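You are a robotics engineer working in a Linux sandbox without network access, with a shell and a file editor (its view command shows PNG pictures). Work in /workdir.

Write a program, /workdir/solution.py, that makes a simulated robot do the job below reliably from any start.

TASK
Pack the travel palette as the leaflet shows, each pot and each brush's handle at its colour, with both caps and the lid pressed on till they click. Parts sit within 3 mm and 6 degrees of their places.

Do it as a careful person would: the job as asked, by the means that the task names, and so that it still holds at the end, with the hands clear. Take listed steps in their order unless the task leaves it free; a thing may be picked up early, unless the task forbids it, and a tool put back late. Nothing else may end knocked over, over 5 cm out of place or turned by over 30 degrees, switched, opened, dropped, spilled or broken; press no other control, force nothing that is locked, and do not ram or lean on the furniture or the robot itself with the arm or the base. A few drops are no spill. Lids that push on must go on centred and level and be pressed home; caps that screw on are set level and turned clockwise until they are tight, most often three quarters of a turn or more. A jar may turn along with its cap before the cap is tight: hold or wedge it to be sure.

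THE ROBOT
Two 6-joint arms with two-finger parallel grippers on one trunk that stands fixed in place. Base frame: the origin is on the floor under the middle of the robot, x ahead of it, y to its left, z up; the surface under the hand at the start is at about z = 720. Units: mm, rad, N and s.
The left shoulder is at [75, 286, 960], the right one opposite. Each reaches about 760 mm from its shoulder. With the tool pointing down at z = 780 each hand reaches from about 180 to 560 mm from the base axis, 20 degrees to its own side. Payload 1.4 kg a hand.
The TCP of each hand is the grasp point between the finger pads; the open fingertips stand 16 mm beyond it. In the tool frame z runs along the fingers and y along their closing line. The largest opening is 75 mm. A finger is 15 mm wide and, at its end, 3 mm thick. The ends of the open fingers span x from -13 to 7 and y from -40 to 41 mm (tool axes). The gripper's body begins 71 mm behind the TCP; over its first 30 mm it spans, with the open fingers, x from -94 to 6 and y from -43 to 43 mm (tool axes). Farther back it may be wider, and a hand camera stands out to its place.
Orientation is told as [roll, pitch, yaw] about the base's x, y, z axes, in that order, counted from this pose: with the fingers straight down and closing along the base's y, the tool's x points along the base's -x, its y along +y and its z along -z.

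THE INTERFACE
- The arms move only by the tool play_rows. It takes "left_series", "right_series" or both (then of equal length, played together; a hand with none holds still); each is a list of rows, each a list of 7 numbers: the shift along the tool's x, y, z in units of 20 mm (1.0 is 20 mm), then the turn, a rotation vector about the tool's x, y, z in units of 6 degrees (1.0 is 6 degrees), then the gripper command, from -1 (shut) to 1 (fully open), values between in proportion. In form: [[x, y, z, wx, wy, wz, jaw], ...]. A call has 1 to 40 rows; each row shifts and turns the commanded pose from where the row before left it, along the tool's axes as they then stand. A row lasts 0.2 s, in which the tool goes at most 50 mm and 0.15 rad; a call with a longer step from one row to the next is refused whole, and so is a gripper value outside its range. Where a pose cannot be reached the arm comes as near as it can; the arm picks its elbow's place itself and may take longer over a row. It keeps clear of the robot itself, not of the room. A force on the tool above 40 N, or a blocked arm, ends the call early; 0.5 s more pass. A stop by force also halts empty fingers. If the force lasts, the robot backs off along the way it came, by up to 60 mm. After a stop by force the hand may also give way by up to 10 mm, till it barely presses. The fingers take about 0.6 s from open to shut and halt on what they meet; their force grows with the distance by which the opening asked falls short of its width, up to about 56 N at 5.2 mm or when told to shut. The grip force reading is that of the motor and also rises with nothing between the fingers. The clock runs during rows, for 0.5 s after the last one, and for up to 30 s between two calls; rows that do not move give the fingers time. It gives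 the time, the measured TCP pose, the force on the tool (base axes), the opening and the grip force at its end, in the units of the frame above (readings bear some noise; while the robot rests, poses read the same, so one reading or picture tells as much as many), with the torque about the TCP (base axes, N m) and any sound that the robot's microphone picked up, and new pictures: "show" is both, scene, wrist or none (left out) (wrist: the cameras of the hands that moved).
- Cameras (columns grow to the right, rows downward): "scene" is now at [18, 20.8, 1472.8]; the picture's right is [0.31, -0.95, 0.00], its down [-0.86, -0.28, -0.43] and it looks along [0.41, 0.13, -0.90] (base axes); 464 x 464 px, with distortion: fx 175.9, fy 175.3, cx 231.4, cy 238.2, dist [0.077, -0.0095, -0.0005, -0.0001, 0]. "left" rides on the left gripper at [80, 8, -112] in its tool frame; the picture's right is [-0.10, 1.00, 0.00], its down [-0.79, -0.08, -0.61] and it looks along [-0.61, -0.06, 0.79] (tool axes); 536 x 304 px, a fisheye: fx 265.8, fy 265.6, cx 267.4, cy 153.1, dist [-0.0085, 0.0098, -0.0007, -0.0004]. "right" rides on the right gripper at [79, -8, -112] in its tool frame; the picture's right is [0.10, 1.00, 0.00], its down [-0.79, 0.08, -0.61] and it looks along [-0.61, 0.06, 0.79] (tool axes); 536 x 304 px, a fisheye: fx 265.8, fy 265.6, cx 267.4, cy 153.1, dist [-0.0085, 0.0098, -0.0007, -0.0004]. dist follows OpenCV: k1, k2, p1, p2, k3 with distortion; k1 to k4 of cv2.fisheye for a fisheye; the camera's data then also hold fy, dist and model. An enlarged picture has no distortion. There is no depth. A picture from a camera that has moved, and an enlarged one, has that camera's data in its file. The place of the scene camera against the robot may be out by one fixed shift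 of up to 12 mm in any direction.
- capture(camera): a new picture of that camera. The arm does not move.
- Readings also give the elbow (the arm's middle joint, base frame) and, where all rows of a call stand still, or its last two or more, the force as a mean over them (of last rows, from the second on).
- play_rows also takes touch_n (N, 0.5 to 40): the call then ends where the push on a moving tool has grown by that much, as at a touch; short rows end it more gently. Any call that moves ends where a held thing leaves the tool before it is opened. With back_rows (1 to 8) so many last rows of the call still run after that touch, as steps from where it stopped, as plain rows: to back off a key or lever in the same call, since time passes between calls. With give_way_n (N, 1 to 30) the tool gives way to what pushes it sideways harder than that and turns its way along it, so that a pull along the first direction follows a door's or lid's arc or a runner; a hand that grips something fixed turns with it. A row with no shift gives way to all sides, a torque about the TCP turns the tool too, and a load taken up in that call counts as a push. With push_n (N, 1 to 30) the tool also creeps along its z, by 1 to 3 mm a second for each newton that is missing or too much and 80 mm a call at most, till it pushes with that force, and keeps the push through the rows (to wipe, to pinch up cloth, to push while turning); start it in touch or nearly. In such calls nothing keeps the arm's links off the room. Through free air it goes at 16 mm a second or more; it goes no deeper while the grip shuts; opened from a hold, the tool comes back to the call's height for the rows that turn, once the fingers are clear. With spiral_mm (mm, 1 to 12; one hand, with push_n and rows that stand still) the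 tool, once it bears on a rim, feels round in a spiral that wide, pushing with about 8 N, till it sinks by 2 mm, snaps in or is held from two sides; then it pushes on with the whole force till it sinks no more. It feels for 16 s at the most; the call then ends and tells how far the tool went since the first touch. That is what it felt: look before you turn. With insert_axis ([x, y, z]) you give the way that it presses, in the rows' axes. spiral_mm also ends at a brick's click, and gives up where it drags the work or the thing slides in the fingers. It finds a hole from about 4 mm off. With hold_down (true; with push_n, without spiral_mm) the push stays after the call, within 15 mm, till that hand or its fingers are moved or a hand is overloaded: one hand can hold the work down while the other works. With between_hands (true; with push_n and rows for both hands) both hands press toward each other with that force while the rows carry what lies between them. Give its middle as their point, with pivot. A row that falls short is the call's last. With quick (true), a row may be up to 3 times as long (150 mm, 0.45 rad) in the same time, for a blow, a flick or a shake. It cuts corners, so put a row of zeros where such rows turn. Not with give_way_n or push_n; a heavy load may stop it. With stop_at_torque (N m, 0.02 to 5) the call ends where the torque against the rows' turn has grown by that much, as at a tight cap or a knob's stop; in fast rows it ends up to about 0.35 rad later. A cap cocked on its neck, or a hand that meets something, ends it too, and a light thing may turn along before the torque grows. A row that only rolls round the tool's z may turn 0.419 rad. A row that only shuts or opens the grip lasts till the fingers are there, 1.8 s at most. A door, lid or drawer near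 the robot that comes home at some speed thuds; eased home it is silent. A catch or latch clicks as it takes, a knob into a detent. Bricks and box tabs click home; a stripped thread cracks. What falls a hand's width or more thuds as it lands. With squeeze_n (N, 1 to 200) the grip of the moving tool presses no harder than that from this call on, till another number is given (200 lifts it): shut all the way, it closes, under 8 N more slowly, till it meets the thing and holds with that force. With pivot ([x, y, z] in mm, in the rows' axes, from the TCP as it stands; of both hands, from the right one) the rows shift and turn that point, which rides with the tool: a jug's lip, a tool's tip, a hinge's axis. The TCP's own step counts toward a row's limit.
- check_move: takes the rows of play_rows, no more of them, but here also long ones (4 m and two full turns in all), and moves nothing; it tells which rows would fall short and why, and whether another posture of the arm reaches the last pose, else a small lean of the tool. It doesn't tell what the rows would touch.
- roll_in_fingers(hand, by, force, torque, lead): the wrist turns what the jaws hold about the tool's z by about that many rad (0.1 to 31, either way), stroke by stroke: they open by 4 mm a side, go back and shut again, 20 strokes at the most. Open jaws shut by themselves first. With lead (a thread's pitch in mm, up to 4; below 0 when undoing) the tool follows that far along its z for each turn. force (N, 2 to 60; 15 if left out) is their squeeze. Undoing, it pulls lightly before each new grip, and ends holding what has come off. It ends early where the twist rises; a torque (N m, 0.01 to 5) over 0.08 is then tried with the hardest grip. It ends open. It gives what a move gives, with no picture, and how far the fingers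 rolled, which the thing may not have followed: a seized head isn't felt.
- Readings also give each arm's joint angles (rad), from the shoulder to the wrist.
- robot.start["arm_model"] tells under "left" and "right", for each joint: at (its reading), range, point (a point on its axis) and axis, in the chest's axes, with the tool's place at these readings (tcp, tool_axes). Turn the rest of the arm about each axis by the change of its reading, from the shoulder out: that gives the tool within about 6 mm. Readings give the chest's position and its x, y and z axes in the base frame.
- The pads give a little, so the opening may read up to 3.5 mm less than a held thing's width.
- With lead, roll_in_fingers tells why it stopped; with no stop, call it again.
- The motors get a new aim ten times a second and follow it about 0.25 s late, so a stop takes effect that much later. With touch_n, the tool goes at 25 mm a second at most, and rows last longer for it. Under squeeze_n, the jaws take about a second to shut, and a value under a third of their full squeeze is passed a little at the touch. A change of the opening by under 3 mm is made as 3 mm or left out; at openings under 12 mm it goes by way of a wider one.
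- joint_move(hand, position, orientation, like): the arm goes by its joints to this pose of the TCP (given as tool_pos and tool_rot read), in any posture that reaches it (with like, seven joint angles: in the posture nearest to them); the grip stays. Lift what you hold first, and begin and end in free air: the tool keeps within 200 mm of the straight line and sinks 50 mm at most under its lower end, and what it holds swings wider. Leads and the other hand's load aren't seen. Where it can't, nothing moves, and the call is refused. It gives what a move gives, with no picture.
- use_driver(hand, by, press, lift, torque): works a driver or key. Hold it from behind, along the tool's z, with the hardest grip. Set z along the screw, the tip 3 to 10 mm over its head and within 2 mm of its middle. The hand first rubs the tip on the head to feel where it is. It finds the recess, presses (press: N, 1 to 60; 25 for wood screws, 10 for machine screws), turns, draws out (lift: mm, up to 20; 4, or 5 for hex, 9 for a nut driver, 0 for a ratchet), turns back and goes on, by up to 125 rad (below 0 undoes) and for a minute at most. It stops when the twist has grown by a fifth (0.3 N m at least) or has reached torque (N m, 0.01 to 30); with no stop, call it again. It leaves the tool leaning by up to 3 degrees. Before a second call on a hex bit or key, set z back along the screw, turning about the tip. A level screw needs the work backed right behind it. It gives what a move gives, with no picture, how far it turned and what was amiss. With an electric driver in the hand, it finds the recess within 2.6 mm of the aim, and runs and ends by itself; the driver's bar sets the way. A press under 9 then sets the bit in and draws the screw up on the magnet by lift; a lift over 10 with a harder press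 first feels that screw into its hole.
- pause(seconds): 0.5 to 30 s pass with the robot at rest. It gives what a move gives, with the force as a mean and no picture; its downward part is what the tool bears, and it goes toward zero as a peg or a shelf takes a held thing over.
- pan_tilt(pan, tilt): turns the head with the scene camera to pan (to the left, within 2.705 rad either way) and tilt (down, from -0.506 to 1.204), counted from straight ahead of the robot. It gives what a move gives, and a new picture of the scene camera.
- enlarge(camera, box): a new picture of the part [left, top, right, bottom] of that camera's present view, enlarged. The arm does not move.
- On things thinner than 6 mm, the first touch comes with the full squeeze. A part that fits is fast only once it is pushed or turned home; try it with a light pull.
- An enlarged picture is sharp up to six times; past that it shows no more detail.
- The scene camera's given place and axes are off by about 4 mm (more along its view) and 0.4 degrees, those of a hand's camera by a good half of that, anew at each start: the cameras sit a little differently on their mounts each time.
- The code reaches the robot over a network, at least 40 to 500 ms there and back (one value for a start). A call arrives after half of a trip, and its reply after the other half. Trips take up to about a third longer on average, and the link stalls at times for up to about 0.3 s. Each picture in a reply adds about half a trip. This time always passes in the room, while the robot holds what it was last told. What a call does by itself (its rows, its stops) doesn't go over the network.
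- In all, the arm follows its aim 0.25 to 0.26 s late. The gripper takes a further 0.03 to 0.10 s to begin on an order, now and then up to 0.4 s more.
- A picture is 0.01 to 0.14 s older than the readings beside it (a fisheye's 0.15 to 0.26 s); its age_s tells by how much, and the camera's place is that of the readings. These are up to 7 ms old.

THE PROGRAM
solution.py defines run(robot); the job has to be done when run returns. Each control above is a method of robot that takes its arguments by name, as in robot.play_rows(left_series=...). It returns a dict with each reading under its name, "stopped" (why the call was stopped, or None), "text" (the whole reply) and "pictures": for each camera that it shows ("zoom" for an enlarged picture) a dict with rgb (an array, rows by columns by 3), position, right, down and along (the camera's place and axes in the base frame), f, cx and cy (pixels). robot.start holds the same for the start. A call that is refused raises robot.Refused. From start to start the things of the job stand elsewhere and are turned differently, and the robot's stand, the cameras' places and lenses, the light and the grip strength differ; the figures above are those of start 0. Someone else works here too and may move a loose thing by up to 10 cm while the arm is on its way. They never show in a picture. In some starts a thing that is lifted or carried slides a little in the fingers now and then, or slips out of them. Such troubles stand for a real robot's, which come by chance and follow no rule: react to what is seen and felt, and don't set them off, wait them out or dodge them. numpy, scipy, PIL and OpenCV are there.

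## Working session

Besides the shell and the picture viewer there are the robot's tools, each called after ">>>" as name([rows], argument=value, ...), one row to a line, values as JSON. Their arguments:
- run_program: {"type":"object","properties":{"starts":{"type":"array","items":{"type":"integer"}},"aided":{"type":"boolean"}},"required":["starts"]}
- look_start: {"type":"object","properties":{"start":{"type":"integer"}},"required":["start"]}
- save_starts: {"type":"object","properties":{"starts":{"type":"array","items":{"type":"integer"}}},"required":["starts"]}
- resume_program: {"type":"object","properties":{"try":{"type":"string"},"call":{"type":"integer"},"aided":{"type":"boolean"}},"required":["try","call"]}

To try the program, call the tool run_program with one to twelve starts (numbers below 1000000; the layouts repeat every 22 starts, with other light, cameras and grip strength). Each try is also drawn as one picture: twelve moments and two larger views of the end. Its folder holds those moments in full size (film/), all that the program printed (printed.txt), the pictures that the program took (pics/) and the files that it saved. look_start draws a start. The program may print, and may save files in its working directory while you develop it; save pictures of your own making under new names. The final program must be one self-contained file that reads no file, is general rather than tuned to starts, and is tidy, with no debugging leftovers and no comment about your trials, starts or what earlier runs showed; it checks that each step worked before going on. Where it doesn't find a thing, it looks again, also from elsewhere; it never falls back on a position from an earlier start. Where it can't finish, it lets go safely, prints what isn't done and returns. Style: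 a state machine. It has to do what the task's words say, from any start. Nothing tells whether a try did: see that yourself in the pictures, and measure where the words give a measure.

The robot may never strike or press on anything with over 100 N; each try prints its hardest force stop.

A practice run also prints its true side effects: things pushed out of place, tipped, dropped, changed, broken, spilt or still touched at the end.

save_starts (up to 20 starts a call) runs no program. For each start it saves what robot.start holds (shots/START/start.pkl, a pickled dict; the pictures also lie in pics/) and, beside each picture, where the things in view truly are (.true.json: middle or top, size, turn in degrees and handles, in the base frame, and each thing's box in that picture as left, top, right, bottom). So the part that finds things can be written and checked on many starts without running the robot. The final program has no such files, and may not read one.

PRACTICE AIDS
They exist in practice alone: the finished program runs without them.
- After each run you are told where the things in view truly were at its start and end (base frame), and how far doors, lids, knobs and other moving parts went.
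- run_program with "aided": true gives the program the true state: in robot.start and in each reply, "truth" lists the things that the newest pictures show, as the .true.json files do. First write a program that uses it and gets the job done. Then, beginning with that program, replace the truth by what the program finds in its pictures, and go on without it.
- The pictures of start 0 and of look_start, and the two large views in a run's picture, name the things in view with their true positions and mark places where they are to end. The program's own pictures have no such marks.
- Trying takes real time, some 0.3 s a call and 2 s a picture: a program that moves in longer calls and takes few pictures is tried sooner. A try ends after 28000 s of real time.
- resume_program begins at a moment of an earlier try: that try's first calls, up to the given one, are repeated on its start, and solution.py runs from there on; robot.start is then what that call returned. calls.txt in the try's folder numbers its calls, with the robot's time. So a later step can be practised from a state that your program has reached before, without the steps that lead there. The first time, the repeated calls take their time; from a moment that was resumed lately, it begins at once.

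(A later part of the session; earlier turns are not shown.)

```bash
cd /workdir/dev; cat src/g_plan.py; cat z_debug.py; cat rp.py
```

```text
# ---------------------------------------------------------------- planning

WIDTH = {"pot": 34.3, "cap": 34.6, "brush": 9.2, "lid": 13.3}
SQUEEZE = {"pot": 25, "cap": 25, "brush": 20, "lid": 45}
PLACING_LEAN = {"pot": 28 * DEG, "cap": 18 * DEG, "brush": 30 * DEG, "lid": 15 * DEG}
STEP_COST, NO_WAY = 3.0, 1e3


def opening_to_take(part):
    return WIDTH[part.kind] + (15 if part.kind != "lid" else 26)


def opening_to_leave(part):
    return WIDTH[part.kind] + (7 if part.kind != "brush" else 5)


def grips(part):
    """Poses of the tool in the part's frame."""
    def grip(R, point, depth):
        return Pose(point - R[:, 2] * depth, R)

    def over(tip_z, pitch, depth):
        """Takes an upright thing about its axis, the lowest of the fingertips at tip_z."""
        lift = (16 - depth) * np.cos(pitch) + 5.5 * abs(np.sin(pitch))
        return grip(tool_axes(0, pitch), Z * (tip_z + lift), depth)
    pitches = np.radians(np.arange(-30, 53, 5))
    if part.kind == "cap":
        return [over(2.5 - CAP_HALF, pitch, 11) for pitch in pitches]
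    if part.kind == "lid":
        return [over(2.5 - HANDLE_HALF[2], pitch, 9) for pitch in pitches]
    if part.kind == "brush":
        return [grip(swing(X, Z) @ tool_axes(yaw, pitch), Z * station, 11)
                for yaw in (0, np.pi) for pitch in pitches for station in (-20, -5)]
    upright = [over(15.5 - POT_HALF, pitch, 4 if pitch < 38 * DEG else 8) for pitch in pitches]
    return upright + [grip(tool_axes(0, side * pitch * DEG), Z * 3, 7) for side in (1, -1) for pitch in range(55, 141, 5)]


def alike(part, pose):
    """All poses that put the part in the same place."""
    if part.kind == "brush":
        return [pose]
    if part.kind == "lid":
        return [pose, pose @ Pose(R=turn(Z * np.pi))]
    if abs(pose.axis[2]) < 0.5:
        across = unit(np.cross(Z, pose.axis))
        return [Pose(pose.p, np.c_[np.cross(y, pose.axis), y, pose.axis]) for y in (across, -across)]
    return [Pose(pose.p, swing(Z, pose.axis) @ turn(Z * spin)) for spin in np.radians(np.arange(0, 360, 12))]


def aligned(part, pose, like):
    """Of the poses that put the part in the same place, the one that is turned most like another."""
    if part.kind == "lid":
        return min(alike(part, pose), key=lambda other: norm((other - like)[3:]))
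    return Pose(pose.p, swing(like.axis, pose.axis) @ like.R)


@dataclass
class Move:
    """One pick and place: the part's poses before and after, and the tool's pose in the part's frame."""
    arm: Arm
    grip: Pose
    source: Pose
    place: Pose
    final: bool


class Planner:
    """Finds the cheapest chain of moves that takes a part to its place."""

    def __init__(self, arms, ground, part, others):
        self.arms, self.part, self.bare = arms, part, ground
        self.ground = ground.with_parts(others)
        self.grips = grips(part)

    def costs(self, arm, p, R, opening):
        """What it costs to have the tool at these poses: for reach, lean and want of room."""
        cost = np.full(len(p), NO_WAY)
        index = np.flatnonzero((R[:, 2, 2] < -0.62) & (norm((p - 240 * R[:, :, 2] - arm.links.points[0])[:, :2], axis=1) < 590))
        points = p[index, None] + arm.outline(opening) @ R[index].transpose(0, 2, 1)
        room = {margin: (points[..., 2] - self.ground.under(points, margin)).min(1) for margin in (1, 3, 6, 10)}
        crowding = 2.5 * (room[3] < 1) + 0.8 * (room[6] < 1) + 0.3 * (room[10] < 1)
        index, crowding = index[room[1] > 0.5], crowding[room[1] > 0.5]
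        if len(index):
            q, miss = arm.postures(p[index] + 25 * Z, R[index])
            slack = np.minimum(q - arm.links.limits[:, 0], arm.links.limits[:, 1] - q)
            lean = np.arccos(np.clip(-R[index, 2, 2], -1, 1))
            total = (crowding + (lean / (28 * DEG)) ** 2 + 0.3 * (R[index, 2, 0] > 0.05)
                     + 0.25 * q[:, 5] ** 2 + 8 * np.clip(0.8 - q[:, 2], 0, 1) ** 2 + 12 * np.clip(0.3 - slack, 0, 1).max(1) ** 2)
            cost[index] = np.where((miss < 1) & (q[:, 2] > 0.3) & (slack.min(1) > 0.04), total, NO_WAY)
        return cost

    def table(self, arm, poses, opening, extra=0.0):
        """For each grip, the cheapest of these poses of the part: costs and poses."""
        R, p = np.array([pose.R for pose in poses])[:, None], np.array([pose.p for pose in poses])[:, None]
        tool_p = p + apply(R, np.array([grip.p for grip in self.grips]))
        tool_R = R @ np.array([grip.R for grip in self.grips])
        cost = self.costs(arm, tool_p.reshape(-1, 3), tool_R.reshape(-1, 3, 3), opening).reshape(len(poses), -1)
        cost += np.reshape(extra, (-1, 1))
        return cost.min(0), [poses[i] for i in cost.argmin(0)]

    def spots(self, count):
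        """Free, flat spots on the board that are near to both arms."""
        grid = np.array(list(itertools.product(np.arange(-139, 140, 20), np.arange(-410, 200, 10), [0])), float)
        points = self.bare.tray(grid)
        points = points[self.ground.under(points, 24) < BOARD_Z + 1]
        reach = np.max([norm((points - arm.links.points[0])[:, :2], axis=1) for arm in self.arms], axis=0)
        chosen = []
        for point in points[np.argsort(reach + 60 * (self.ground.under(points, 55) > BOARD_Z + LIP + 2))]:
            if len(chosen) < count and all(norm(point - other) > 45 for other in chosen):
                chosen.append(point)
        return chosen

    def set_on(self, spot, R):
        return Pose(spot - Z * (self.part.shape.hull @ R[2]).min(), R)

    def stations(self, count):
        """Resting places on the way: the poses there, and (pose, cost) for each way to set the part down."""
        stations, toppled = [], self.part.pose.axis[2] < 0.5
        for spot in self.spots(count):
            upright = alike(self.part, self.set_on(spot, np.eye(3)))
            leans = (0, -8, 8, -16, 16) if toppled else (0,)
            stations.append((upright, [(self.set_on(spot, pose.R @ turn(Y * lean * DEG)), (lean / 10) ** 2)
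                                       for pose in upright for lean in leans]))
            for heading in np.radians(np.arange(0, 360, 30)) if toppled else ():
                lying = alike(self.part, self.set_on(spot, turn(Z * heading) @ swing(Z, X)))
                leans = (0,) if self.part.pose.axis[2] > -0.5 else (0, -10, 10)
                stations.append((lying, [(self.set_on(spot, pose.R @ turn(Y * lean * DEG)), (lean / 10) ** 2)
                                         for pose in lying for lean in leans]))
        return stations

    def first_move(self, goal, spots=0):
        """The first move of the cheapest chain by way of so many spots, and the chain's cost."""
        part = self.part
        goals = alike(part, goal)
        if part.kind == "brush":
            goals = [aligned(part, goal, part.pose)]
        stations = [(alike(part, part.pose), []), *self.stations(spots), ([], [(pose, 0) for pose in goals])]
        steepness = np.array([angle_between((goals[0] @ grip).axis, -Z) for grip in self.grips]) / PLACING_LEAN[part.kind]
        best, first = np.full((len(stations),) * 2, NO_WAY), {}
        for arm in self.arms:
            leave = {i: self.table(arm, poses, opening_to_take(part)) for i, (poses, _) in enumerate(stations) if poses}
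            arrive = {j: self.table(arm, [way[0] for way in ways], opening_to_leave(part), [way[1] for way in ways])
                      for j, (_, ways) in enumerate(stations) if ways}
            for i, j in itertools.product(leave, arrive):
                final = j == len(stations) - 1
                total = leave[i][0] + arrive[j][0] + STEP_COST + final * np.minimum(steepness, 3) ** 4
                k = total.argmin()
                if total[k] < best[i, j]:
                    best[i, j] = total[k]
                    first[i, j] = Move(arm, self.grips[k], leave[i][1][k], arrive[j][1][k], final)
        rest = np.r_[np.full(len(stations) - 1, NO_WAY), 0]
        for _ in range(4):
            rest = np.minimum(rest, (best + rest).min(1))
        j = 1 + (best[0] + rest)[1:].argmin()
        return (first[0, j], rest[0]) if rest[0] < NO_WAY else (None, NO_WAY)

    def plan(self, goal):
        move, cost = self.first_move(goal)
        for spots in () if self.part.slim else (2, 6):
            if cost > 2 * STEP_COST + (0.5 if spots == 2 else 14):
                move, cost = self.first_move(goal, spots)
        return move




# ======== development wrapper
import pickle, time, traceback
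np.set_printoptions(precision=1, suppress=True, linewidth=220)
_LOG = []
class _Spy:
    def __init__(s, robot): s._r = robot; s.start = robot.start; s.Refused = robot.Refused; s.n = 0; s.t = 0; s.truth = {}
    def __getattr__(s, name):
        f = getattr(s._r, name)
        def call(**k):
            s.n += 1
            try: r = f(**k)
            except s.Refused as e:
                _LOG.append((name, k, str(e))); raise
            c = dict(r); c['pictures'] = {a: {**b, 'rgb': int(b['rgb'].sum())} for a, b in (r.get('pictures') or {}).items()}
            _LOG.append((name, k, c)); s.t = r.get('time_s', s.t)
            s.truth.update({t['name']: t for t in r.get('truth') or []})
            odd = {a: b for a, b in r.items() if b and ('sound' in a or 'hear' in a or a == 'stopped')}
            if odd: print('   #%d' % s.n, odd)
            return r
        return call
def _yp(P): return '%d/%d' % (np.degrees(np.arctan2(-P.R[0, 1], P.R[1, 1])), np.degrees(np.arcsin(-P.R[2, 0])))
def _d(v): return np.r_[v[:3], np.degrees(v[3:])]
def _wrap(name, after):
    f = getattr(Packer, name)
    def g(self, *a, **k):
        r = f(self, *a, **k); after(self, r, *a); return r
    g.__name__ = name; setattr(Packer, name, g)
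def _plan(P, r):
    m = P.move
    if m and P.part: print('#%d %.0fs PLAN %s %s %s>%s %s' % (P.robot.n, P.robot.t, P.part.name, m.arm.hand, _yp(m.source @ m.grip), _yp(m.place @ m.grip), 'final' if m.final else m.place.p))
_wrap('choose', _plan)
_wrap('survey', lambda P, r: print('#%d SURVEY tray' % P.robot.n, P.tray.p, [p.name for p in P.parts if p.pose is None]))
_wrap('grasp', lambda P, r: print('  #%d grasp open %.1f' % (P.robot.n, P.move.arm.opening), _d(P.held - P.move.grip.inv)))
_wrap('inspect', lambda P, r, a: print('  #%d inspect' % P.robot.n, r, 'held', _d(P.held - P.move.grip.inv), 'to go', _d(P.aim() - a.tool)))
_l = Arm.lower
def _lower(s, pose):
    b = _d(pose - s.tool); g = _l(s, pose); print('  #%d lower from' % s.robot.n, b, 'to', _d(pose - s.tool), 'F', s.force); return g
Arm.lower = _lower
_SNAP = []
def _pp(P): return None if P is None else (P.p.copy(), P.R.copy())
_lk = Arm.look
def _look(s, *a, **k):
    v = _lk(s, *a, **k); P = PK; m = P.move
    _SNAP.append(dict(n=s.robot.n, hand=s.hand, tool=_pp(s.tool), mount=_pp(s.mount), opening=s.opening, balance=s.balance, calibrated=s.calibrated, q=s.q, lash=s.lash, reading=_pp(s.reading),
        parts=[(_pp(p.pose), p.packed) for p in P.parts], part=P.parts.index(P.part) if P.part else None, held=_pp(P.held), tray=_pp(P.tray), final=m and m.final,
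        where=[f.name for f in traceback.extract_stack()[-4:-1]], truth={a: dict(b) for a, b in s.robot.truth.items() if 'shirt' not in a}))
    return v
Arm.look = _look
def run(robot):
    import sys, io
    global PK
    spy = _Spy(robot); t0 = time.process_time(); live = 'FAKE' not in globals(); out = sys.stdout
    if live: sys.stdout = io.StringIO()
    try:
        PK = Packer(spy); PK.run()
    except Exception: print('CRASH', traceback.format_exc())
    print('END calls %d time %.0f cpu %.0f packed %d' % (spy.n, spy.t, time.process_time() - t0, sum(p.packed for p in PK.parts)))
    if live:
        text, sys.stdout = sys.stdout.getvalue(), out
        open('debug.txt', 'w').write(text); pickle.dump(_SNAP, open('snap.pkl', 'wb')); pickle.dump((dict(robot.start), _LOG), open('log.pkl', 'wb'))
        print('\n'.join([l[:110] for l in text.splitlines() if l[:5] in ('Troub', 'CRASH', 'END c', 'Not d')][-8:]))
"""replay(run, upto): re-runs a try's own solution.py on its logged replies; returns its globals."""
import glob,pickle,cv2,numpy as np,io,contextlib,sys
from mont import mont,lab
class Stop(BaseException): pass
def getlog(run):
    d=sorted(glob.glob('/workdir/runs/%s'%run))[-1]; st,L=pickle.load(open(d+'/log.pkl','rb'))
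    fs=[f for f in sorted(glob.glob(d+'/pics/*.png'),key=lambda f:int(f.split('/')[-1].split('_')[0])) if '/000_' not in f]
    for l in L:
        if not isinstance(l[2],str):
            for p in l[2]['pictures'].values(): p['file']=fs.pop(0) if fs else None
    return d,st,L
def rd(b):
    im=np.ascontiguousarray(cv2.imread(b['file'])[:,:,::-1]); assert int(im.sum())==b['rgb'],b['file']; return im
def dec(c):
    c=dict(c); c['pictures']={a:{**b,'rgb':rd(b)} for a,b in c['pictures'].items()}; return c
class Fake:
    replay=1
    class Refused(Exception): pass
    def __init__(s,st,L,upto): s.start=st; s.L=L; s.i=0; s.upto=upto
    def __getattr__(s,name):
        def call(**k):
            if s.i>=min(s.upto,len(s.L)): raise Stop
            n,_,c=s.L[s.i]; s.i+=1
            if n!=name: print('DIVERGED at',s.i,n,name,file=sys.stderr); raise Stop
            if isinstance(c,str): raise s.Refused(c)
            return dec(c)
        return call
def replay(run,upto=10**9,hook=None,quiet=True,new=False):
    d,st,L=getlog(run); G={'__name__':'sol'}
    src=''.join(open(f).read() for f in sorted(glob.glob('/workdir/dev/src/*.py'))+['/workdir/dev/z_debug.py']) if new else open(d+'/solution.py').read()
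    import types; m=types.ModuleType('sol'); sys.modules['sol']=m; G=m.__dict__
    exec(compile(src,'sol','exec'),G); G['VIEWS']={}; f=Fake(st,L,upto); init=G['View'].__init__
    def vi(s,*a,**k): init(s,*a,**k); s.n=f.i; G['VIEWS'][f.i]=s; [G['VIEWS'].pop(k) for k in list(G['VIEWS'])[:-4]]
    G['View'].__init__=vi; G['FAKE']=f
    if hook: hook(G)
    try:
        with contextlib.redirect_stdout(io.StringIO() if quiet else sys.stdout): G['run'](f)
    except Stop: pass
    return G
def dots(im,px,col=(255,0,0),k=2,r=8):
    for u in px:
        if np.abs(u).max()<1e4: cv2.circle(im,tuple(((u*k+(k-1)/2)*8).astype(int)),r,col,-1,cv2.LINE_AA,3)
    return im
def big(v,k=2,gain=1.3): return cv2.resize(np.clip(v.raw*gain,0,255).astype(np.uint8),None,fx=k,fy=k,interpolation=cv2.INTER_CUBIC)
def pics(run,ns,cols=3,scale=1,gain=1.2):
    d,st,L=getlog(run); mont([lab(list(dec(L[n-1][2])['pictures'].values())[0]['rgb'],str(n)) for n in ns],cols,'m.png',scale=scale,gain=gain)
def looks(run): return [i+1 for i,l in enumerate(getlog(run)[2]) if l[0]=='enlarge']
```

```bash
cd /workdir/dev; cat src/h_task.py
```

```text
# ---------------------------------------------------------------- the head

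class Head:
    """The scene camera; the tray tells by how much its given pose is off."""

    def __init__(self, robot):
        self.robot, self.correction, self.balance, self.wide = robot, Pose(), np.ones(3), None

    def face(self, point):
        pan = float(np.arctan2(point[1] - 60, point[0]))
        self.wide = self.robot.pan_tilt(pan=pan, tilt=1.0)["pictures"]["scene"]

    def look(self, frame, area):
        """An enlarged view of an area (x0, x1, y0, y1) in a frame."""
        wide = self.wide
        local = (self.correction @ camera_pose(wide)).inv(frame(corners_of((*area, 0, 10))))
        matrix = np.array([[wide["f"], 0, wide["cx"]], [0, wide["fy"], wide["cy"]], [0, 0, 1]])
        pixels = cv2.projectPoints(local, np.zeros(3), np.zeros(3), matrix, np.array(wide["dist"]))[0][:, 0]
        box = np.clip(np.r_[pixels.min(0), pixels.max(0)], 0, len(wide["rgb"]) - 1)
        picture = self.robot.enlarge(camera="scene", box=[int(v) for v in box])["pictures"]["zoom"]
        return View(picture, self.correction @ camera_pose(picture), self.balance)


# ---------------------------------------------------------------- the job

TRAY_AREA = (-170, 170, -190, 190)
SURVEY_AREAS = (TRAY_AREA, (-200, 240, -470, -170), (-170, 170, 170, 480))
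TRAY_TURNS = np.radians(np.arange(-12, 13, 3))
WIDE_BOX = (100, 20, 436, 200)
FOUND, HOVER, CLEARANCE = 1.05, 45.0, 22.0
# How far above its place a part is still clear of what takes it.
ENTRY = {"pot": DECK - WELL_FLOOR, "cap": 8.0, "brush": RIB_TOP - NOTCH + 2, "lid": LIP - LEDGE}


class Packer:
    """The state machine: each state is a method that gives the next one."""

    def __init__(self, robot):
        self.robot, self.head, self.parts = robot, Head(robot), leaflet_parts()
        self.arms = [Arm(robot, "left"), Arm(robot, "right")]
        self.stowed = {arm: None for arm in self.arms}
        self.tray = self.ground = self.part = self.move = self.held = None
        self.troubles = self.retries = 0

    def run(self):
        state = self.find_tray
        while state:
            try:
                state = state()
            except (Trouble, self.robot.Refused) as trouble:
                print("Trouble in %s: %s" % (state.__name__, trouble))
                self.troubles += 1
                state = self.recover if self.troubles < 6 else None

    # ---- moving about

    def others(self, part):
        return [other for other in self.parts if other is not part and other.pose is not None]

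    def travel(self, arm, pose):
        """Rises over all that is in the way, goes across and comes down at a pose."""
        start, load = arm.tool, self.held if arm.least_opening else None
        q, _ = arm.postures(pose.p[None], pose.R[None])
        shares = np.linspace(0, 1, 2 + int(np.abs(q[0] - arm.q).max() / 1.6))[1:-1]
        turns = arm.links.chain(arm.q + shares[:, None] * (q - arm.q))[1] if len(shares) else []
        way = [start] + [Pose(start.toward(pose, share).p, R) for share, R in zip(shares, turns)] + [pose]
        points = arm.outline(FULL_OPENING)
        if load:
            points = np.vstack([points, load(self.part.shape.skin), load(np.vstack(self.part.shape.solids))])
        ground = self.ground.with_parts(self.others(self.part if load else None))
        steps = [a.toward(b, share) for a, b in zip(way, way[1:]) for share in np.linspace(0, 1, 25)]
        height = max(step.p[2] + (ground.under(step(points), 15) - step(points)[:, 2]).max() for step in steps) + CLEARANCE
        legs = [(point.shifted(Z * max(height - point.p[2], 0)), 35) for point in way]
        arm.move((legs[0][0], 18), *legs[1:], (pose, 18))
        self.stowed[arm] = None

    def stow(self, arm, where):
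        """Takes an arm to the side ("aside") or out of the head's sight ("parked")."""
        if self.stowed[arm] in (where, "parked"):
            return
        legs = [(arm.tool.shifted(Z * max(880 - arm.tool.p[2], 0)), 25)] if self.stowed[arm] is None else []
        legs.append((Pose([300, arm.side * 440, 930], tool_axes(arm.side * 30 * DEG, 0)), 45))
        if where == "parked":
            legs.append((Pose([30, arm.side * 590, 950], tool_axes(arm.side * 90 * DEG, 0)), 45))
        arm.move(*legs)
        self.stowed[arm] = where

    def call_on(self, arm):
        """Makes room for an arm and brings it out."""
        for other in self.arms:
            if other is not arm:
                self.stow(other, "aside")
        if self.stowed[arm] == "parked":
            self.stowed[arm] = "aside"
            arm.move((Pose([300, arm.side * 440, 930], tool_axes(arm.side * 30 * DEG, 0)), 45))

    def viewpoint(self, arm, point, height, turned=0.0, least_pitch=0.0):
        """A pose at a height over the board from which the hand's camera sees a point."""
        offset = point - arm.links.points[0]
        yaw = np.arctan2(offset[1], offset[0]) + turned
        for pitch in np.arange(least_pitch, 50 * DEG, 5 * DEG):
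            R = tool_axes(yaw, pitch)
            eye, ray = R @ arm.mount.p, R @ [-0.48, 0, 0.88]
            pose = Pose(point - eye - ray * (point[2] - eye[2] - BOARD_Z - height) / ray[2], R)
            q, miss = arm.postures(pose.p[None], R[None])
            if miss[0] < 1 and q[0, 2] > 0.6:
                return pose
        raise Trouble("the %s hand can't get a view" % arm.hand)

    # ---- looking

    def unhidden(self, view, part):
        """The mask of a view without the parts that may hide this one (or the tray, for None)."""
        free = view.free.copy()
        for other in self.others(part):
            if part is None or view.depth(other.pose.p) < view.depth(part.pose.p) - 8:
                view.cover(free, other.pose(other.shape.hull), 4)
        return free

    def anchor(self, arm, view):
        """Learns the arm's errors from the tray, if a view shows enough of it."""
        free = self.unhidden(view, None)
        if view.shows(TRAY_MARKS(self.tray, view.pose.p)[0], free).sum() < 50:
            return False
        near = slide_edges(view, TRAY_MARKS, self.tray, 14, free)
        fit = fit_tray(view, near, spread(10, 0.04), free) if arm.calibrated else Fit(near)
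        if fit.support < 0.7:
            rough = search_tray(view, self.tray, 50, TRAY_TURNS)
            if rough:
                fit = max(fit, fit_tray(view, rough, spread(30, 0.1), free, 8), key=lambda fit: fit.support)
        if fit.support < 0.55 or fit.matched < 60:
            return False
        gains = white_balance(view, fit.pose) if not arm.calibrated else None
        arm.balance = arm.balance if gains is None else gains
        arm.learn(fit.pose, self.tray, fit.information, np.r_[[0.2] * 3, [0.001] * 3])
        view.pose = arm.camera
        return True

    def sight(self, view, part, slack):
        """Finds a part near its last known place or, failing that, anywhere in a view."""
        free = self.unhidden(view, part)
        if part.slim:
            poses = [part.pose.nudged(np.r_[0, 0, 0, Z * angle * DEG]) for angle in (0, -2, 2, -5, 5)]
        else:
            poses = [part.pose] + [Pose(part.pose.p, R) for R in stances(part)] * (slack > 10)
        fits = best_stances(view, part, poses, self.ground, free, slack)
        if not fits or fits[0].score < FOUND:
            twins = [other for other in self.others(part) if other.paint == part.paint and other.slim == part.slim]
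            fits = [fit for fit in search_part(view, part, self.ground, view.free)
                    if all(norm(fit.pose.p - twin.pose.p) > 22 for twin in twins)]
        return fits[0] if fits and fits[0].score >= FOUND else None

    def track(self, arm, view, part, slack):
        """Measures a loose part in a hand's view, and learns from the ground that it rests on."""
        fit = self.sight(view, part, slack)
        if fit is None:
            return False
        fit = fit_part(view, part, fit.pose, spread(10, 0.1), self.unhidden(view, part))
        in_hand, rest = arm.tool.inv @ fit.pose, self.ground.seated(part, fit.pose)
        if rest:
            across = 3 if norm(rest.p - part.pose.p) < 12 and not part.slim else 300
            arm.learn(fit.pose, Pose([*part.pose.p[:2], rest.p[2]], rest.R), fit.information,
                      np.array([across, across, 1, 0.015, 0.015, 3]))
            view.pose = arm.camera
        part.pose = self.ground.seated(part, arm.tool @ in_hand) or arm.tool @ in_hand
        return True

    def inspect(self, arm):
        """Measures the tray and the held part in one view."""
        part, view = self.part, arm.look()
        expected = arm.tool @ self.held
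        give = np.array([3, 0.8, 3, 0.03, 0.12, 0.03])
        axes = np.kron(np.eye(2), arm.tool.R)
        poses = [expected.nudged(np.r_[0, 0, 0, arm.tool.R[:, 1] * angle * DEG]) for angle in (0, -8, 8)]
        fits = [fit_part(view, part, pose, axes @ np.diag(give ** -2.0) @ axes.T, view.free, expected)
                for pose in [expected] + [pose for _, pose in match_colours(view, part, poses, 8, view.free)[:2]]]
        fit = max(fits, key=lambda fit: fit.score)
        if fit.score < 0.8:
            raise Trouble("the %s doesn't show in the fingers" % part.name)
        self.held, part.pose = arm.tool.inv @ fit.pose, fit.pose
        anchored = self.anchor(arm, view)
        part.pose = arm.tool @ self.held
        return anchored

    def goal(self, part):
        """A part's place in the world; a cap's is on its pot as that stands."""
        goal = self.tray @ part.goal
        if part.kind == "cap":
            pot = next(other for other in self.parts if other.kind == "pot" and other.paint == part.paint)
            goal = Pose([*pot.pose.p[:2], goal.p[2]], goal.R)
        return goal

    def aim(self):
        """The tool's pose that puts the held part at its place."""
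        planned = self.move.place @ self.move.grip @ self.held
        return aligned(self.part, self.move.place, planned) @ self.held.inv

    # ---- the states

    def find_tray(self):
        for arm in self.arms:
            self.stow(arm, "parked")
        for y in (180, -120, 480):
            guess = Pose([440, y, BOARD_Z])
            self.head.face(guess.p)
            rough = search_tray(self.head.look(guess, (-230, 230, -280, 280)), guess, 200, TRAY_TURNS)
            if rough is None:
                continue
            self.head.face(rough.p)
            view = self.head.look(rough, TRAY_AREA)
            rough = search_tray(view, rough, 30, TRAY_TURNS) or rough
            fit = fit_tray(view, rough, spread(30, [0.02, 0.02, 0.1]), reach=3)
            if fit.support > 0.75:
                self.tray = Pose([*fit.pose.p[:2], BOARD_Z], swing(fit.pose.axis, Z) @ fit.pose.R)
                self.head.correction, self.head.balance = self.tray @ fit.pose.inv, white_balance(view, fit.pose)
                self.ground = Ground(self.tray)
                return self.survey
        raise Trouble("the tray isn't in sight")

    def survey(self):
        for arm in self.arms:
            self.stow(arm, "parked")
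        loose, sightings = [part for part in self.parts if not part.packed], []
        for area in SURVEY_AREAS:
            view = self.head.look(self.tray, area)
            for part in self.parts:
                if part.packed:
                    view.cover(view.free, part.pose(part.shape.hull), 2)
            sightings += [(part, fit) for part in loose for fit in search_part(view, part, self.ground, view.free)
                          if fit.score > FOUND]
        for part in loose:
            part.pose = None
        for part, fit in sorted(sightings, key=lambda sighting: -sighting[1].score):
            taken = any(other.slim == part.slim and norm(other.pose.p - fit.pose.p) < (9 if part.slim else 22)
                        for other in self.others(part))
            if part.pose is None and not taken:
                part.pose = self.ground.seated(part, fit.pose) or fit.pose
        return self.choose

    def choose(self):
        self.part = part = next((part for part in self.parts if not part.packed), None)
        if part is None:
            return self.finish
        if part.pose is None:
            raise Trouble("the %s isn't in sight" % part.name)
        self.move = Planner(self.arms, self.ground, part, self.others(part)).plan(self.goal(part))
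        if self.move is None:
            raise Trouble("there is no way to move the %s" % part.name)
        self.call_on(self.move.arm)
        return self.approach if self.move.arm.calibrated else self.calibrate

    def calibrate(self):
        arm, fingers, anchors = self.move.arm, False, 0
        arm.set_opening(FULL_OPENING)
        for y, height, turned, pitch in ((0, 140, 0, 0), (-50, 110, 30, 0), (50, 110, -30, 0), (0, 90, 0, 25)):
            point = self.tray([0, y + 20 + 50 * min(arm.side, 0), DECK])
            self.travel(arm, self.viewpoint(arm, point, height, turned * DEG, pitch * DEG))
            view = arm.look(WIDE_BOX)
            fingers = fingers or arm.find_fingers(view)
            anchors += self.anchor(arm, view)
        if not fingers or anchors < 2:
            raise Trouble("the %s hand couldn't find its bearings" % arm.hand)
        arm.calibrated = True
        return self.choose

    def approach(self):
        move, arm, part = self.move, self.move.arm, self.part
        arm.jaw = 2 * opening_to_take(part) / FULL_OPENING - 1
        self.travel(arm, (move.source @ move.grip).shifted(Z * HOVER))
        view = arm.look()
        self.anchor(arm, view)
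        if not self.track(arm, view, part, 22):
            raise Trouble("the %s isn't where it was" % part.name)
        source = aligned(part, part.pose, move.source)
        change, move.source = source - move.source, source
        return self.grasp if norm(change[:3]) < 10 and norm(change[3:]) < 0.2 else self.choose

    def grasp(self):
        move, arm, part = self.move, self.move.arm, self.part
        arm.step((move.source @ move.grip).shifted(Z * (HOVER - 8)), 10)
        arm.step((move.source @ move.grip).shifted(Z * 9), 10)
        if not self.track(arm, arm.look(), part, 6) or norm(part.pose.p - move.source.p) > 10:
            raise Trouble("the %s isn't between the fingers" % part.name)
        move.source = aligned(part, part.pose, move.source)
        arm.step((move.source @ move.grip).shifted(Z * 4))
        arm.settle(move.source @ move.grip, 1.2)
        arm.set_opening(0, squeeze_n=SQUEEZE[part.kind])
        if not -5 < arm.opening - WIDTH[part.kind] < 2.5:
            raise Trouble("the fingers didn't close on the %s" % part.name)
        held = arm.tool.inv @ move.source
        across = held.R @ held.R.T[:, 1] if part.kind != "lid" else held.R[:, 1] * np.sign(held.R[1, 1])
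        if part.kind != "lid":
            across = unit(Y - held.axis * held.axis[1])
        self.held = Pose(held.p * [1, 0, 1], swing(across, Y) @ held.R)
        arm.least_opening = 0.6 * arm.opening
        return self.carry

    def carry(self):
        arm, self.retries = self.move.arm, 0
        self.travel(arm, self.aim().shifted(Z * (ENTRY[self.part.kind] + 22)))
        return self.seat

    def seat(self):
        move, arm, part = self.move, self.move.arm, self.part
        entry = ENTRY[part.kind] if move.final else 4
        self.inspect(arm)
        arm.step(self.aim().shifted(Z * (entry + 12)))
        arm.settle(self.aim().shifted(Z * (entry + 5)), 1.5, 2)
        self.inspect(arm)
        arm.settle(self.aim().shifted(Z * (entry + 3)), 0.8)
        gap = arm.lower(self.aim().shifted(-Z))
        if move.final and part.kind in ("cap", "lid"):
            return self.press
        if gap > 4 and self.retries < 2:
            self.retries += 1
            arm.step(self.aim().shifted(Z * (entry + 22)), 10)
            return self.seat
        if gap > 4:
            raise Trouble("the %s stays %.0f mm above its place" % (part.name, gap))
        return self.release

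    def press(self):
        arm = self.move.arm
        if not arm.press(self.aim()):
            print("no click")
        return self.release

    def release(self):
        move, arm, part = self.move, self.move.arm, self.part
        part.pose, self.held = move.place, None
        arm.set_opening(opening_to_leave(part))
        there = arm.tool
        arm.step(there.shifted(Z * 12))
        arm.step(there.shifted(Z * 34), 10)
        return self.verify

    def verify(self):
        move, arm, part = self.move, self.move.arm, self.part
        view = arm.look()
        self.anchor(arm, view)
        if not move.final:
            if not self.track(arm, view, part, 22):
                raise Trouble("the %s isn't where it was put" % part.name)
            return self.choose
        fit = fit_part(view, part, part.pose, spread(3, 0.05), self.unhidden(view, part))
        miss = fit.pose - aligned(part, self.goal(part), fit.pose)
        part.pose, part.packed = fit.pose, True
        print("%s: packed" % part.name, np.round(miss[:3], 1), np.round(miss[3:] / DEG, 1), round(fit.support, 2), round(fit.colour, 2))
        return self.choose

    def recover(self):
        for arm in self.arms:
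            if self.stowed[arm] is None:
                arm.set_opening(min(arm.opening + 8, FULL_OPENING))
                arm.command = arm.reading
        self.held = None
        return self.survey if self.tray else self.find_tray

    def finish(self):
        for arm in self.arms:
            self.stow(arm, "parked")
        self.head.look(self.tray, TRAY_AREA)


def run(robot):
    Packer(robot).run()
```

View /workdir/start0/pics/000_scene.png

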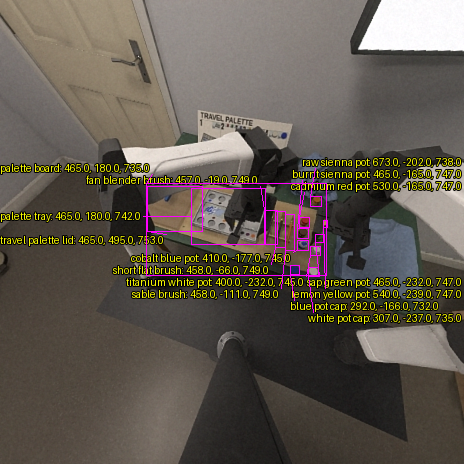

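```bash
cd /workdir; ls runs; ls runs/013_start0 | head -20; cut -c1-170 runs/012_start9/debug.txt | head -120
```

```text
002_start1
004_start0
005_start0
006_start2
007_start13
007_start2
007_start5
008_start5
009_start5
010_start110
010_start111
010_start114
010_start115
010_start116
010_start117
010_start119
010_start120
010_start124
010_start128
010_start129
010_start130
011_start13
012_start13
012_start8
012_start9
013_start0
013_start1
013_start10
013_start13
013_start19
013_start20
013_start4
013_start5
013_start7
013_start8
014_start13
calls.txt
debug.txt
film
film.png
log.pkl
pics
printed.txt
snap.pkl
solution.py
```

```bash
cd /workdir; cut -c1-190 runs/013_start0/debug.txt | head -150
```

```text
#9 SURVEY tray [472.1 176.8 729. ] []
#10 25s PLAN cadmium red pot right 12/4>48/5 [332.2  -2.5 747.3]
#19 41s PLAN cadmium red pot right -12/4>48/5 [332.2  -2.5 747.3]
  #30 grasp open 33.7 [-0.9  0.   0.6  0.  -0.1  0.1]
  #32 inspect False held [ 1.3 -0.1  5.   0.2  0.2  0.1] to go [ -1.3  -2.  -28.3   0.3   0.2   0.4]
  #35 inspect False held [ 1.3 -0.1  5.   0.3  0.3  0.1] to go [-0.6  0.  -9.6 -0.   0.2 -0.2]
  #44 lower from [-0.2 -0.1 -7.4 -0.1 -0.   0.1] to [ 0.2  0.4 -1.   0.  -0.   0.2] F [-2.  -1.2  2.4]
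#50 93s PLAN cadmium red pot left -12/9>36/9 final
#59 108s PLAN cadmium red pot left -12/9>36/9 final
  #68 grasp open 34.1 [-0.9  0.  -0.4  0.  -0.3  0.1]
  #70 inspect True held [-1.2 -0.  -0.6 -0.1 -0.2  0.1] to go [  5.    0.8 -31.7   0.3  -0.5   0.3]
  #74 inspect True held [-1.2 -0.1 -0.6  0.1 -0.3  0.1] to go [  1.6  -1.3 -10.5  -0.1  -0.2  -0.1]
  #83 lower from [  0.6  -0.3 -14.8  -0.2  -0.1   0.1] to [-0.5  0.3 -0.9 -0.   0.1 -0.1] F [1.9 0.1 3. ]
cadmium red pot: packed [ 1.4  1.1 -0.5] [ 0.3 -2.6  0. ] 0.72 0.57
#89 154s PLAN sap green pot right 12/0>48/0 [332.2  -2.5 747.3]
  #100 grasp open 33.7 [ 0.8  0.   0.3  0.  -0.1 -0.1]
  #102 inspect False held [ 1.4  0.   0.3 -0.2  0.3 -0.1] to go [ -1.8   0.2 -37.9  -0.1  -0.2  -0.1]
  #105 inspect False held [ 1.5 -0.   0.2  0.   0.5 -0.1] to go [-0.5 -0.1 -9.8 -0.1  0.1  0.3]
  #113 lower from [ 1.1  0.7 -5.9  0.3 -0.1  0.1] to [-0.5 -0.1 -1.3 -0.1  0.2  0.1] F [ 0.   0.  -0.3]
#118 199s PLAN sap green pot left -12/4>24/4 final
  #126 grasp open 34.1 [-0.7  0.  -0.6  0.   0.1  0. ]
  #128 inspect True held [-1.2  0.  -0.5 -0.2  0.5  0. ] to go [ -1.3   1.9 -37.1   0.1  -0.4   0.2]
  #132 inspect True held [-1.1  0.1 -0.5 -0.3  0.6  0. ] to go [  0.6   0.2 -14.8   0.1  -0.2  -0.1]
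  #144 lower from [ -1.3   0.9 -16.4   0.    0.3  -0.2] to [-0.2  0.  -1.3 -0.   0.2 -0. ] F [0.7 0.3 1.4]
sap green pot: packed [1.1 0.3 0.2] [ 1.2 -0.6 -0. ] 0.66 0.54
#150 248s PLAN lamp black pot right 0/19>48/19 [332.2  -2.5 747.3]
  #161 grasp open 34.2 [ 0.6 -0.   2.1  0.  -0.1  0. ]
  #163 inspect False held [-0.2 -0.   1.3  0.2 -0.  -0. ] to go [ -2.5   1.7 -36.7   0.3   0.   -0. ]
  #167 inspect False held [-0.  -0.1  1.1  0.3  0.1 -0.1] to go [-0.3 -0.6 -8.1  0.3  0.   0.1]
  #177 lower from [-0.7 -0.4 -8.4 -0.1  0.2  0.1] to [-0.7 -0.9 -1.2 -0.3  0.1 -0. ] F [ 0.9 -0.3  5.6]
#182 299s PLAN lamp black pot left -12/4>0/4 final
  #191 grasp open 33.8 [-0.5 -0.  -2.4  0.   0.1  0.1]
  #193 inspect True held [-1.3  0.  -1.8 -0.4  0.7  0.1] to go [ -0.9   0.7 -36.8  -0.3  -0.4   0.1]
  #197 inspect True held [-1.   0.  -2.3 -0.4  0.7  0.1] to go [  0.7  -0.7 -15.    0.2   0.1  -0.2]
  #208 lower from [  1.8   0.  -11.9  -0.   -0.5   0.1] to [-0.6  0.4 -1.3 -0.1  0.2 -0. ] F [-1.6  0.1  1.5]
lamp black pot: packed [ 1.9  0.1 -0.8] [-0.2 -2.3  0. ] 0.78 0.74
#212 342s PLAN cobalt blue pot left -72/29>-36/29 final
  #223 grasp open 33.0 [ 0.1 -0.   0.7  0.   0.2  0.1]
  #225 inspect True held [ 0.5 -0.   0.6  0.3  1.  -0.1] to go [ -0.9  -3.7 -31.9  -0.4  -1.1  -0. ]
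  #229 inspect True held [0.7 0.1 0.4 0.  1.2 0.1] to go [  0.3   1.5 -14.6  -0.2  -0.1   0.1]
  #237 lower from [  0.3   0.7 -14.6  -0.2  -0.2   0.2] to [-0.9  0.3 -1.3  0.1  0.   0.1] F [-0.6  0.7  0.5]
cobalt blue pot: packed [0.4 0.5 0.6] [ 0.9  0.7 -0. ] 0.59 0.58
#242 392s PLAN lemon yellow pot right 0/19>48/19 final
  #251 grasp open 34.0 [-1.1  0.   0.1  0.  -0.2  0.1]
  #253 inspect True held [-0.9 -0.   0.1  0.2 -0.2  0. ] to go [ -2.3  -0.9 -38.1   0.3   0.2   0.4]
  #257 inspect True held [-0.7 -0.  -0.2  0.2 -0.   0. ] to go [  0.2  -0.2 -15.1  -0.   -0.   -0.1]
  #267 lower from [  0.2  -0.  -14.6  -0.   -0.    0.1] to [-0.2 -0.2 -1.7  0.1 -0.  -0. ] F [1.3 0.4 3. ]
lemon yellow pot: packed [0.6 0.8 0.5] [ 0.5 -0.2 -0. ] 0.69 0.52
#271 434s PLAN raw sienna pot right 12/34>48/34 final
  #279 grasp open 34.1 [-0.8  0.  -1.8  0.   0.   0. ]
  #281 inspect True held [-0.6 -0.1 -1.4  0.2 -0.1 -0.1] to go [  0.   -1.  -33.3   0.5  -0.1  -0.1]
  #285 inspect True held [-0.4 -0.1 -1.7  0.4  0.1 -0.2] to go [  0.4  -0.3 -15.1   0.2   0.1  -0.1]
  #291 lower from [  0.2   0.2 -14.6  -0.   -0.1  -0. ] to [ -0.2  -2.5 -10.2  -0.5   0.5   0.1] F [ 0.2 -0.4  2.6]
  #293 inspect True held [-0.6 -0.1 -1.3  0.4  0.2 -0.2] to go [  2.3   3.8 -14.7   1.   -0.4  -0.2]
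  #297 inspect True held [-0.5 -0.1 -1.4  0.4  0.2 -0.3] to go [ -1.9   0.  -17.8   0.    0.1   0.3]
  #307 lower from [ -1.   -1.1 -16.2  -0.2   0.2  -0.3] to [-0.2 -0.8 -2.1 -0.1  0.1  0.1] F [ 0.1 -0.4  4.5]
raw sienna pot: packed [ 0.4 -0.   1.2] [ 0.1 -0.2  0. ] 0.69 0.33
#311 492s PLAN burnt sienna pot right 12/0>48/0 [332.2  -2.5 747.3]
  #319 grasp open 33.7 [ 0.2 -0.  -1.3 -0.  -0.1  0. ]
  #321 inspect False held [ 0.2 -0.  -1.1  0.2  0.4  0. ] to go [ -1.1  -1.6 -36.7   0.6  -0.2   0.2]
  #325 inspect False held [ 0.2 -0.  -1.2  0.1  0.5  0. ] to go [-1.8 -1.8 -8.1 -0.2  0.2 -0.1]
  #330 lower from [ 0.4  0.3 -8.1  0.1 -0.3 -0.2] to [ 0.1  0.4 -1.9  0.  -0.1  0.1] F [-1.6 -2.   2.2]
#335 533s PLAN burnt sienna pot left -24/0>-12/0 final
  #343 grasp open 33.8 [ 0.9 -0.  -0.1  0.  -0.1 -0.1]
  #345 inspect True held [ 0.1 -0.   0.  -0.2  0.5 -0.1] to go [  1.4   1.4 -34.    0.1  -0.6  -0.1]
  #349 inspect True held [ 0.1 -0.   0.  -0.2  0.5 -0.1] to go [ -0.2   1.1 -15.4   0.1  -0.2   0. ]
  #356 lower from [  0.8  -0.9 -14.1  -0.2  -0.2   0.1] to [ -2.1   0.3 -11.3  -0.2   0.2  -0.3] F [-1.5  1.5  4. ]
  #358 inspect True held [-0.  -0.   0.1 -0.3 -0.  -0.1] to go [  6.5  -1.  -17.9  -0.2  -1.   -0.2]
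  #362 inspect True held [ 0.  -0.   0.  -0.3  0.2 -0.1] to go [  0.2   0.7 -17.2   0.2   0.3   0.2]
  #373 lower from [ -0.3   0.3 -13.6   0.   -0.    0. ] to [-1.   0.2 -1.  -0.   0.2  0.1] F [1.2 0.  2.8]
burnt sienna pot: packed [0.9 0.3 1.3] [ 2.  -1.1  0. ] 0.74 0.54
#378 595s PLAN titanium white pot right 12/0>48/0 [332.2  -2.5 747.3]
  #386 grasp open 32.5 [-0.9 -0.  -1.  -0.  -0.2  0. ]
  #388 inspect False held [-0.5  0.1 -0.6  0.1  0.7  0. ] to go [ -0.8   0.1 -34.7   0.9  -0.7   0.3]
  #391 inspect False held [-0.3  0.  -0.9  0.2  0.7 -0. ] to go [ 0.   0.3 -7.9  0.   0.3 -0. ]
  #400 lower from [-1.  -1.1 -8.2 -0.2  0.1 -0. ] to [ 0.4  0.3 -1.4  0.1 -0.2  0. ] F [-0.7  0.2  1.6]
#405 638s PLAN titanium white pot left -24/9>48/9 final
  #413 grasp open 32.8 [-0.5 -0.  -1.6 -0.   0.1 -0. ]
  #415 inspect True held [-0.4 -0.  -1.1 -0.1  1.2  0. ] to go [ -0.9   1.3 -34.7   1.4  -1.    0.2]
  #419 inspect False held [-0.2 -0.1 -1.2 -0.1  1.2  0. ] to go [  2.3   0.6 -13.8  -0.2  -0.3   0.2]
  #431 lower from [ -0.3   0.2 -14.6   0.1  -0.    0. ] to [-0.2 -0.  -0.8 -0.  -0.  -0. ] F [2.  1.5 5. ]
titanium white pot: packed [-0.2 -1.   0.6] [ 0.1 -0.1  0. ] 0.6 0.25
#436 686s PLAN white pot cap right 12/0>48/0 [332.2  -2.5 734.7]
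  #445 grasp open 34.3 [ 0.4 -0.  -1.6 -0.  -0.   0. ]
  #447 inspect False held [-0.  -0.1 -2.1  0.4 -0.1  0. ] to go [ -0.6   3.4 -33.6   1.   -0.1   0.6]
  #451 inspect False held [ 0.3 -0.2 -2.8  0.8 -0.   0. ] to go [ 0.5  0.6 -8.4  0.3  0.2 -0.3]
  #459 lower from [ 0.3  0.3 -8.7  0.1 -0.2  0.1] to [-0.3  0.  -2.8  0.1 -0.2  0.1] F [-1.  -0.8  2.5]
#464 731s PLAN white pot cap left 0/4>0/4 final
  #475 grasp open 34.1 [-2.1 -0.  -0.7 -0.  -0.4 -0.1]
  #477 inspect True held [-1.6  0.1 -1.5  0.3 -0.4 -0.1] to go [  4.1  -0.2 -33.6   0.4  -0.1  -0.2]
  #481 inspect True held [-1.5  0.  -1.9  0.5 -0.5 -0.1] to go [  0.7  -0.2 -12.4   0.3   0.1   0. ]
  #488 lower from [ -0.    0.2 -10.5   0.   -0.1  -0. ] to [-0.3 -0.2 -4.1 -0.1 -0.2 -0.1] F [-0.2  0.3  4.9]
   #493 {'heard': 'snap'}
white pot cap: packed [-0.4  0.5  2.5] [-0.4  0.1  0. ] 0.86 0.59
#498 779s PLAN blue pot cap left -57/17>59/0 final
  #509 grasp open 34.1 [2.7 0.  3.  0.  0.2 0.3]
  #511 inspect True held [ 0.6 -0.   3.1  0.4 -1.6  0.3] to go [  0.5  -2.6 -32.1  -1.3   1.4   0.2]
  #515 inspect True held [ 0.6 -0.1  2.7 -0.2  1.5  0.3] to go [  1.1   1.3 -11.    2.8  -2.4  -0.1]
  #523 lower from [  0.2  -0.1 -11.9  -0.1   0.   -0. ] to [-0.6  0.1 -2.6  0.1  0.1  0. ] F [1.2 0.9 2.7]
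   #531 {'heard': 'snap'}
blue pot cap: packed [-0.1 -0.4 -0.1] [-0.2  0.9 -0. ] 0.82 0.83
#536 836s PLAN short flat brush left 0/14>0/14 final
  #545 grasp open 9.4 [-1.3  0.  -1.9  0.1 -0.3 -0. ]
  #547 inspect True held [-2.7  0.  -3.   0.  -1.1 -0.1] to go [  2.6   0.3 -30.2  -0.4   0.5  -0.2]
  #551 inspect True held [-2.6  0.1 -1.  -0.  -1.  -0.2] to go [-0.3  0.9 -9.8  0.1 -0.3  0.1]
  #559 lower from [ -1.3   0.1 -13.2   0.1   0.3  -0.1] to [ 1.  -0.6 -0.5 -0.2 -0.3  0. ] F [-0.5  0.3  0.6]
short flat brush: packed [ 1.3  0.6 -1.9] [-0.  -1.1 -0.1] 0.84 0.39
#563 875s PLAN fan blender brush left 0/4>0/4 final
  #572 grasp open 9.4 [-0.1 -0.  -1.2  0.3 -0.2 -0. ]
  #574 inspect True held [ 0.2  0.2 -1.1  0.3 -1.2 -0.6] to go [  2.1  -0.5 -27.7  -0.4   0.5  -0.7]
  #578 inspect True held [-0.4  0.3 -0.5  0.3 -1.7 -0.6] to go [ -0.3   1.  -11.4   0.2   0.4   0.1]
  #585 lower from [  0.3  -0.2 -11.   -0.2  -0.2  -0. ] to [ 0.8 -0.2 -0.4  0.  -0.1 -0. ] F [-1.  -0.1  0.6]
fan blender brush: packed [-0.3 -0.5 -2.5] [-0.  -2.5 -0.2] 0.9 0.59
#590 916s PLAN sable brush right 0/9>0/9 final
  #599 grasp open 9.4 [ 2.5 -0.  -0.3  0.3  0.3 -0. ]
  #601 inspect True held [ 3.   0.1 -0.3  0.2  0.7 -0.3] to go [ -0.8   1.1 -32.1  -0.2  -0.6  -0.2]
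  #605 inspect True held [ 2.7  0.1 -1.   0.3 -0.8 -0.1] to go [ 0.5 -1.  -8.7  0.1  1.5  0.1]
  #610 lower from [  1.3   0.6 -11.1  -0.1  -0.   -0.1] to [ -1.9  -2.  -14.3  -0.5   0.5  -0.1] F [-2.5 -1.4  0.7]
  #612 inspect True held [ 2.2 -0.1 -3.2  0.3 -2.2 -0.1] to go [  0.4   1.8 -27.3   0.5   0.9  -0.1]
  #616 inspect True held [ 3.5 -0.  -2.2  0.3 -1.2 -0.1] to go [  1.5  -0.1 -12.   -0.1  -1.1  -0. ]
  #624 lower from [  0.1   1.3 -12.1   0.2  -0.    0.2] to [-0.1 -0.4 -3.2 -0.1  0.2 -0.1] F [2.3 1.6 2.6]
sable brush: packed [ 1.8 -0.6 -1.4] [-0.  -2.7 -0.1] 0.86 0.6
#630 973s PLAN lid left 0/0>-90/0 final
  #641 grasp open 13.7 [-2.5  0.  -2.6 -0.  -0.5 -0. ]
  #643 inspect True held [-1.2  0.  -3.8  0.8  1.5 -0.1] to go [  0.9  -1.7 -29.1  -1.   -1.3  -0.1]
  #646 inspect True held [-1.  -0.2 -4.2 -0.4  1.8  1.1] to go [  0.5  -0.4 -14.9  -0.6   1.2   1.3]
  #653 lower from [ -1.1  -0.8 -13.1  -0.1   0.1   0. ] to [-1.4 -0.7 -9.8 -0.3  0.6 -0.1] F [2.  0.  2.5]
   #663 {'heard': 'snap'}
lid: packed [0.7 1.  2.6] [ 2.  -0.7 -0.1] 0.99 0.8
END calls 671 time 1038 cpu 41 packed 14
```

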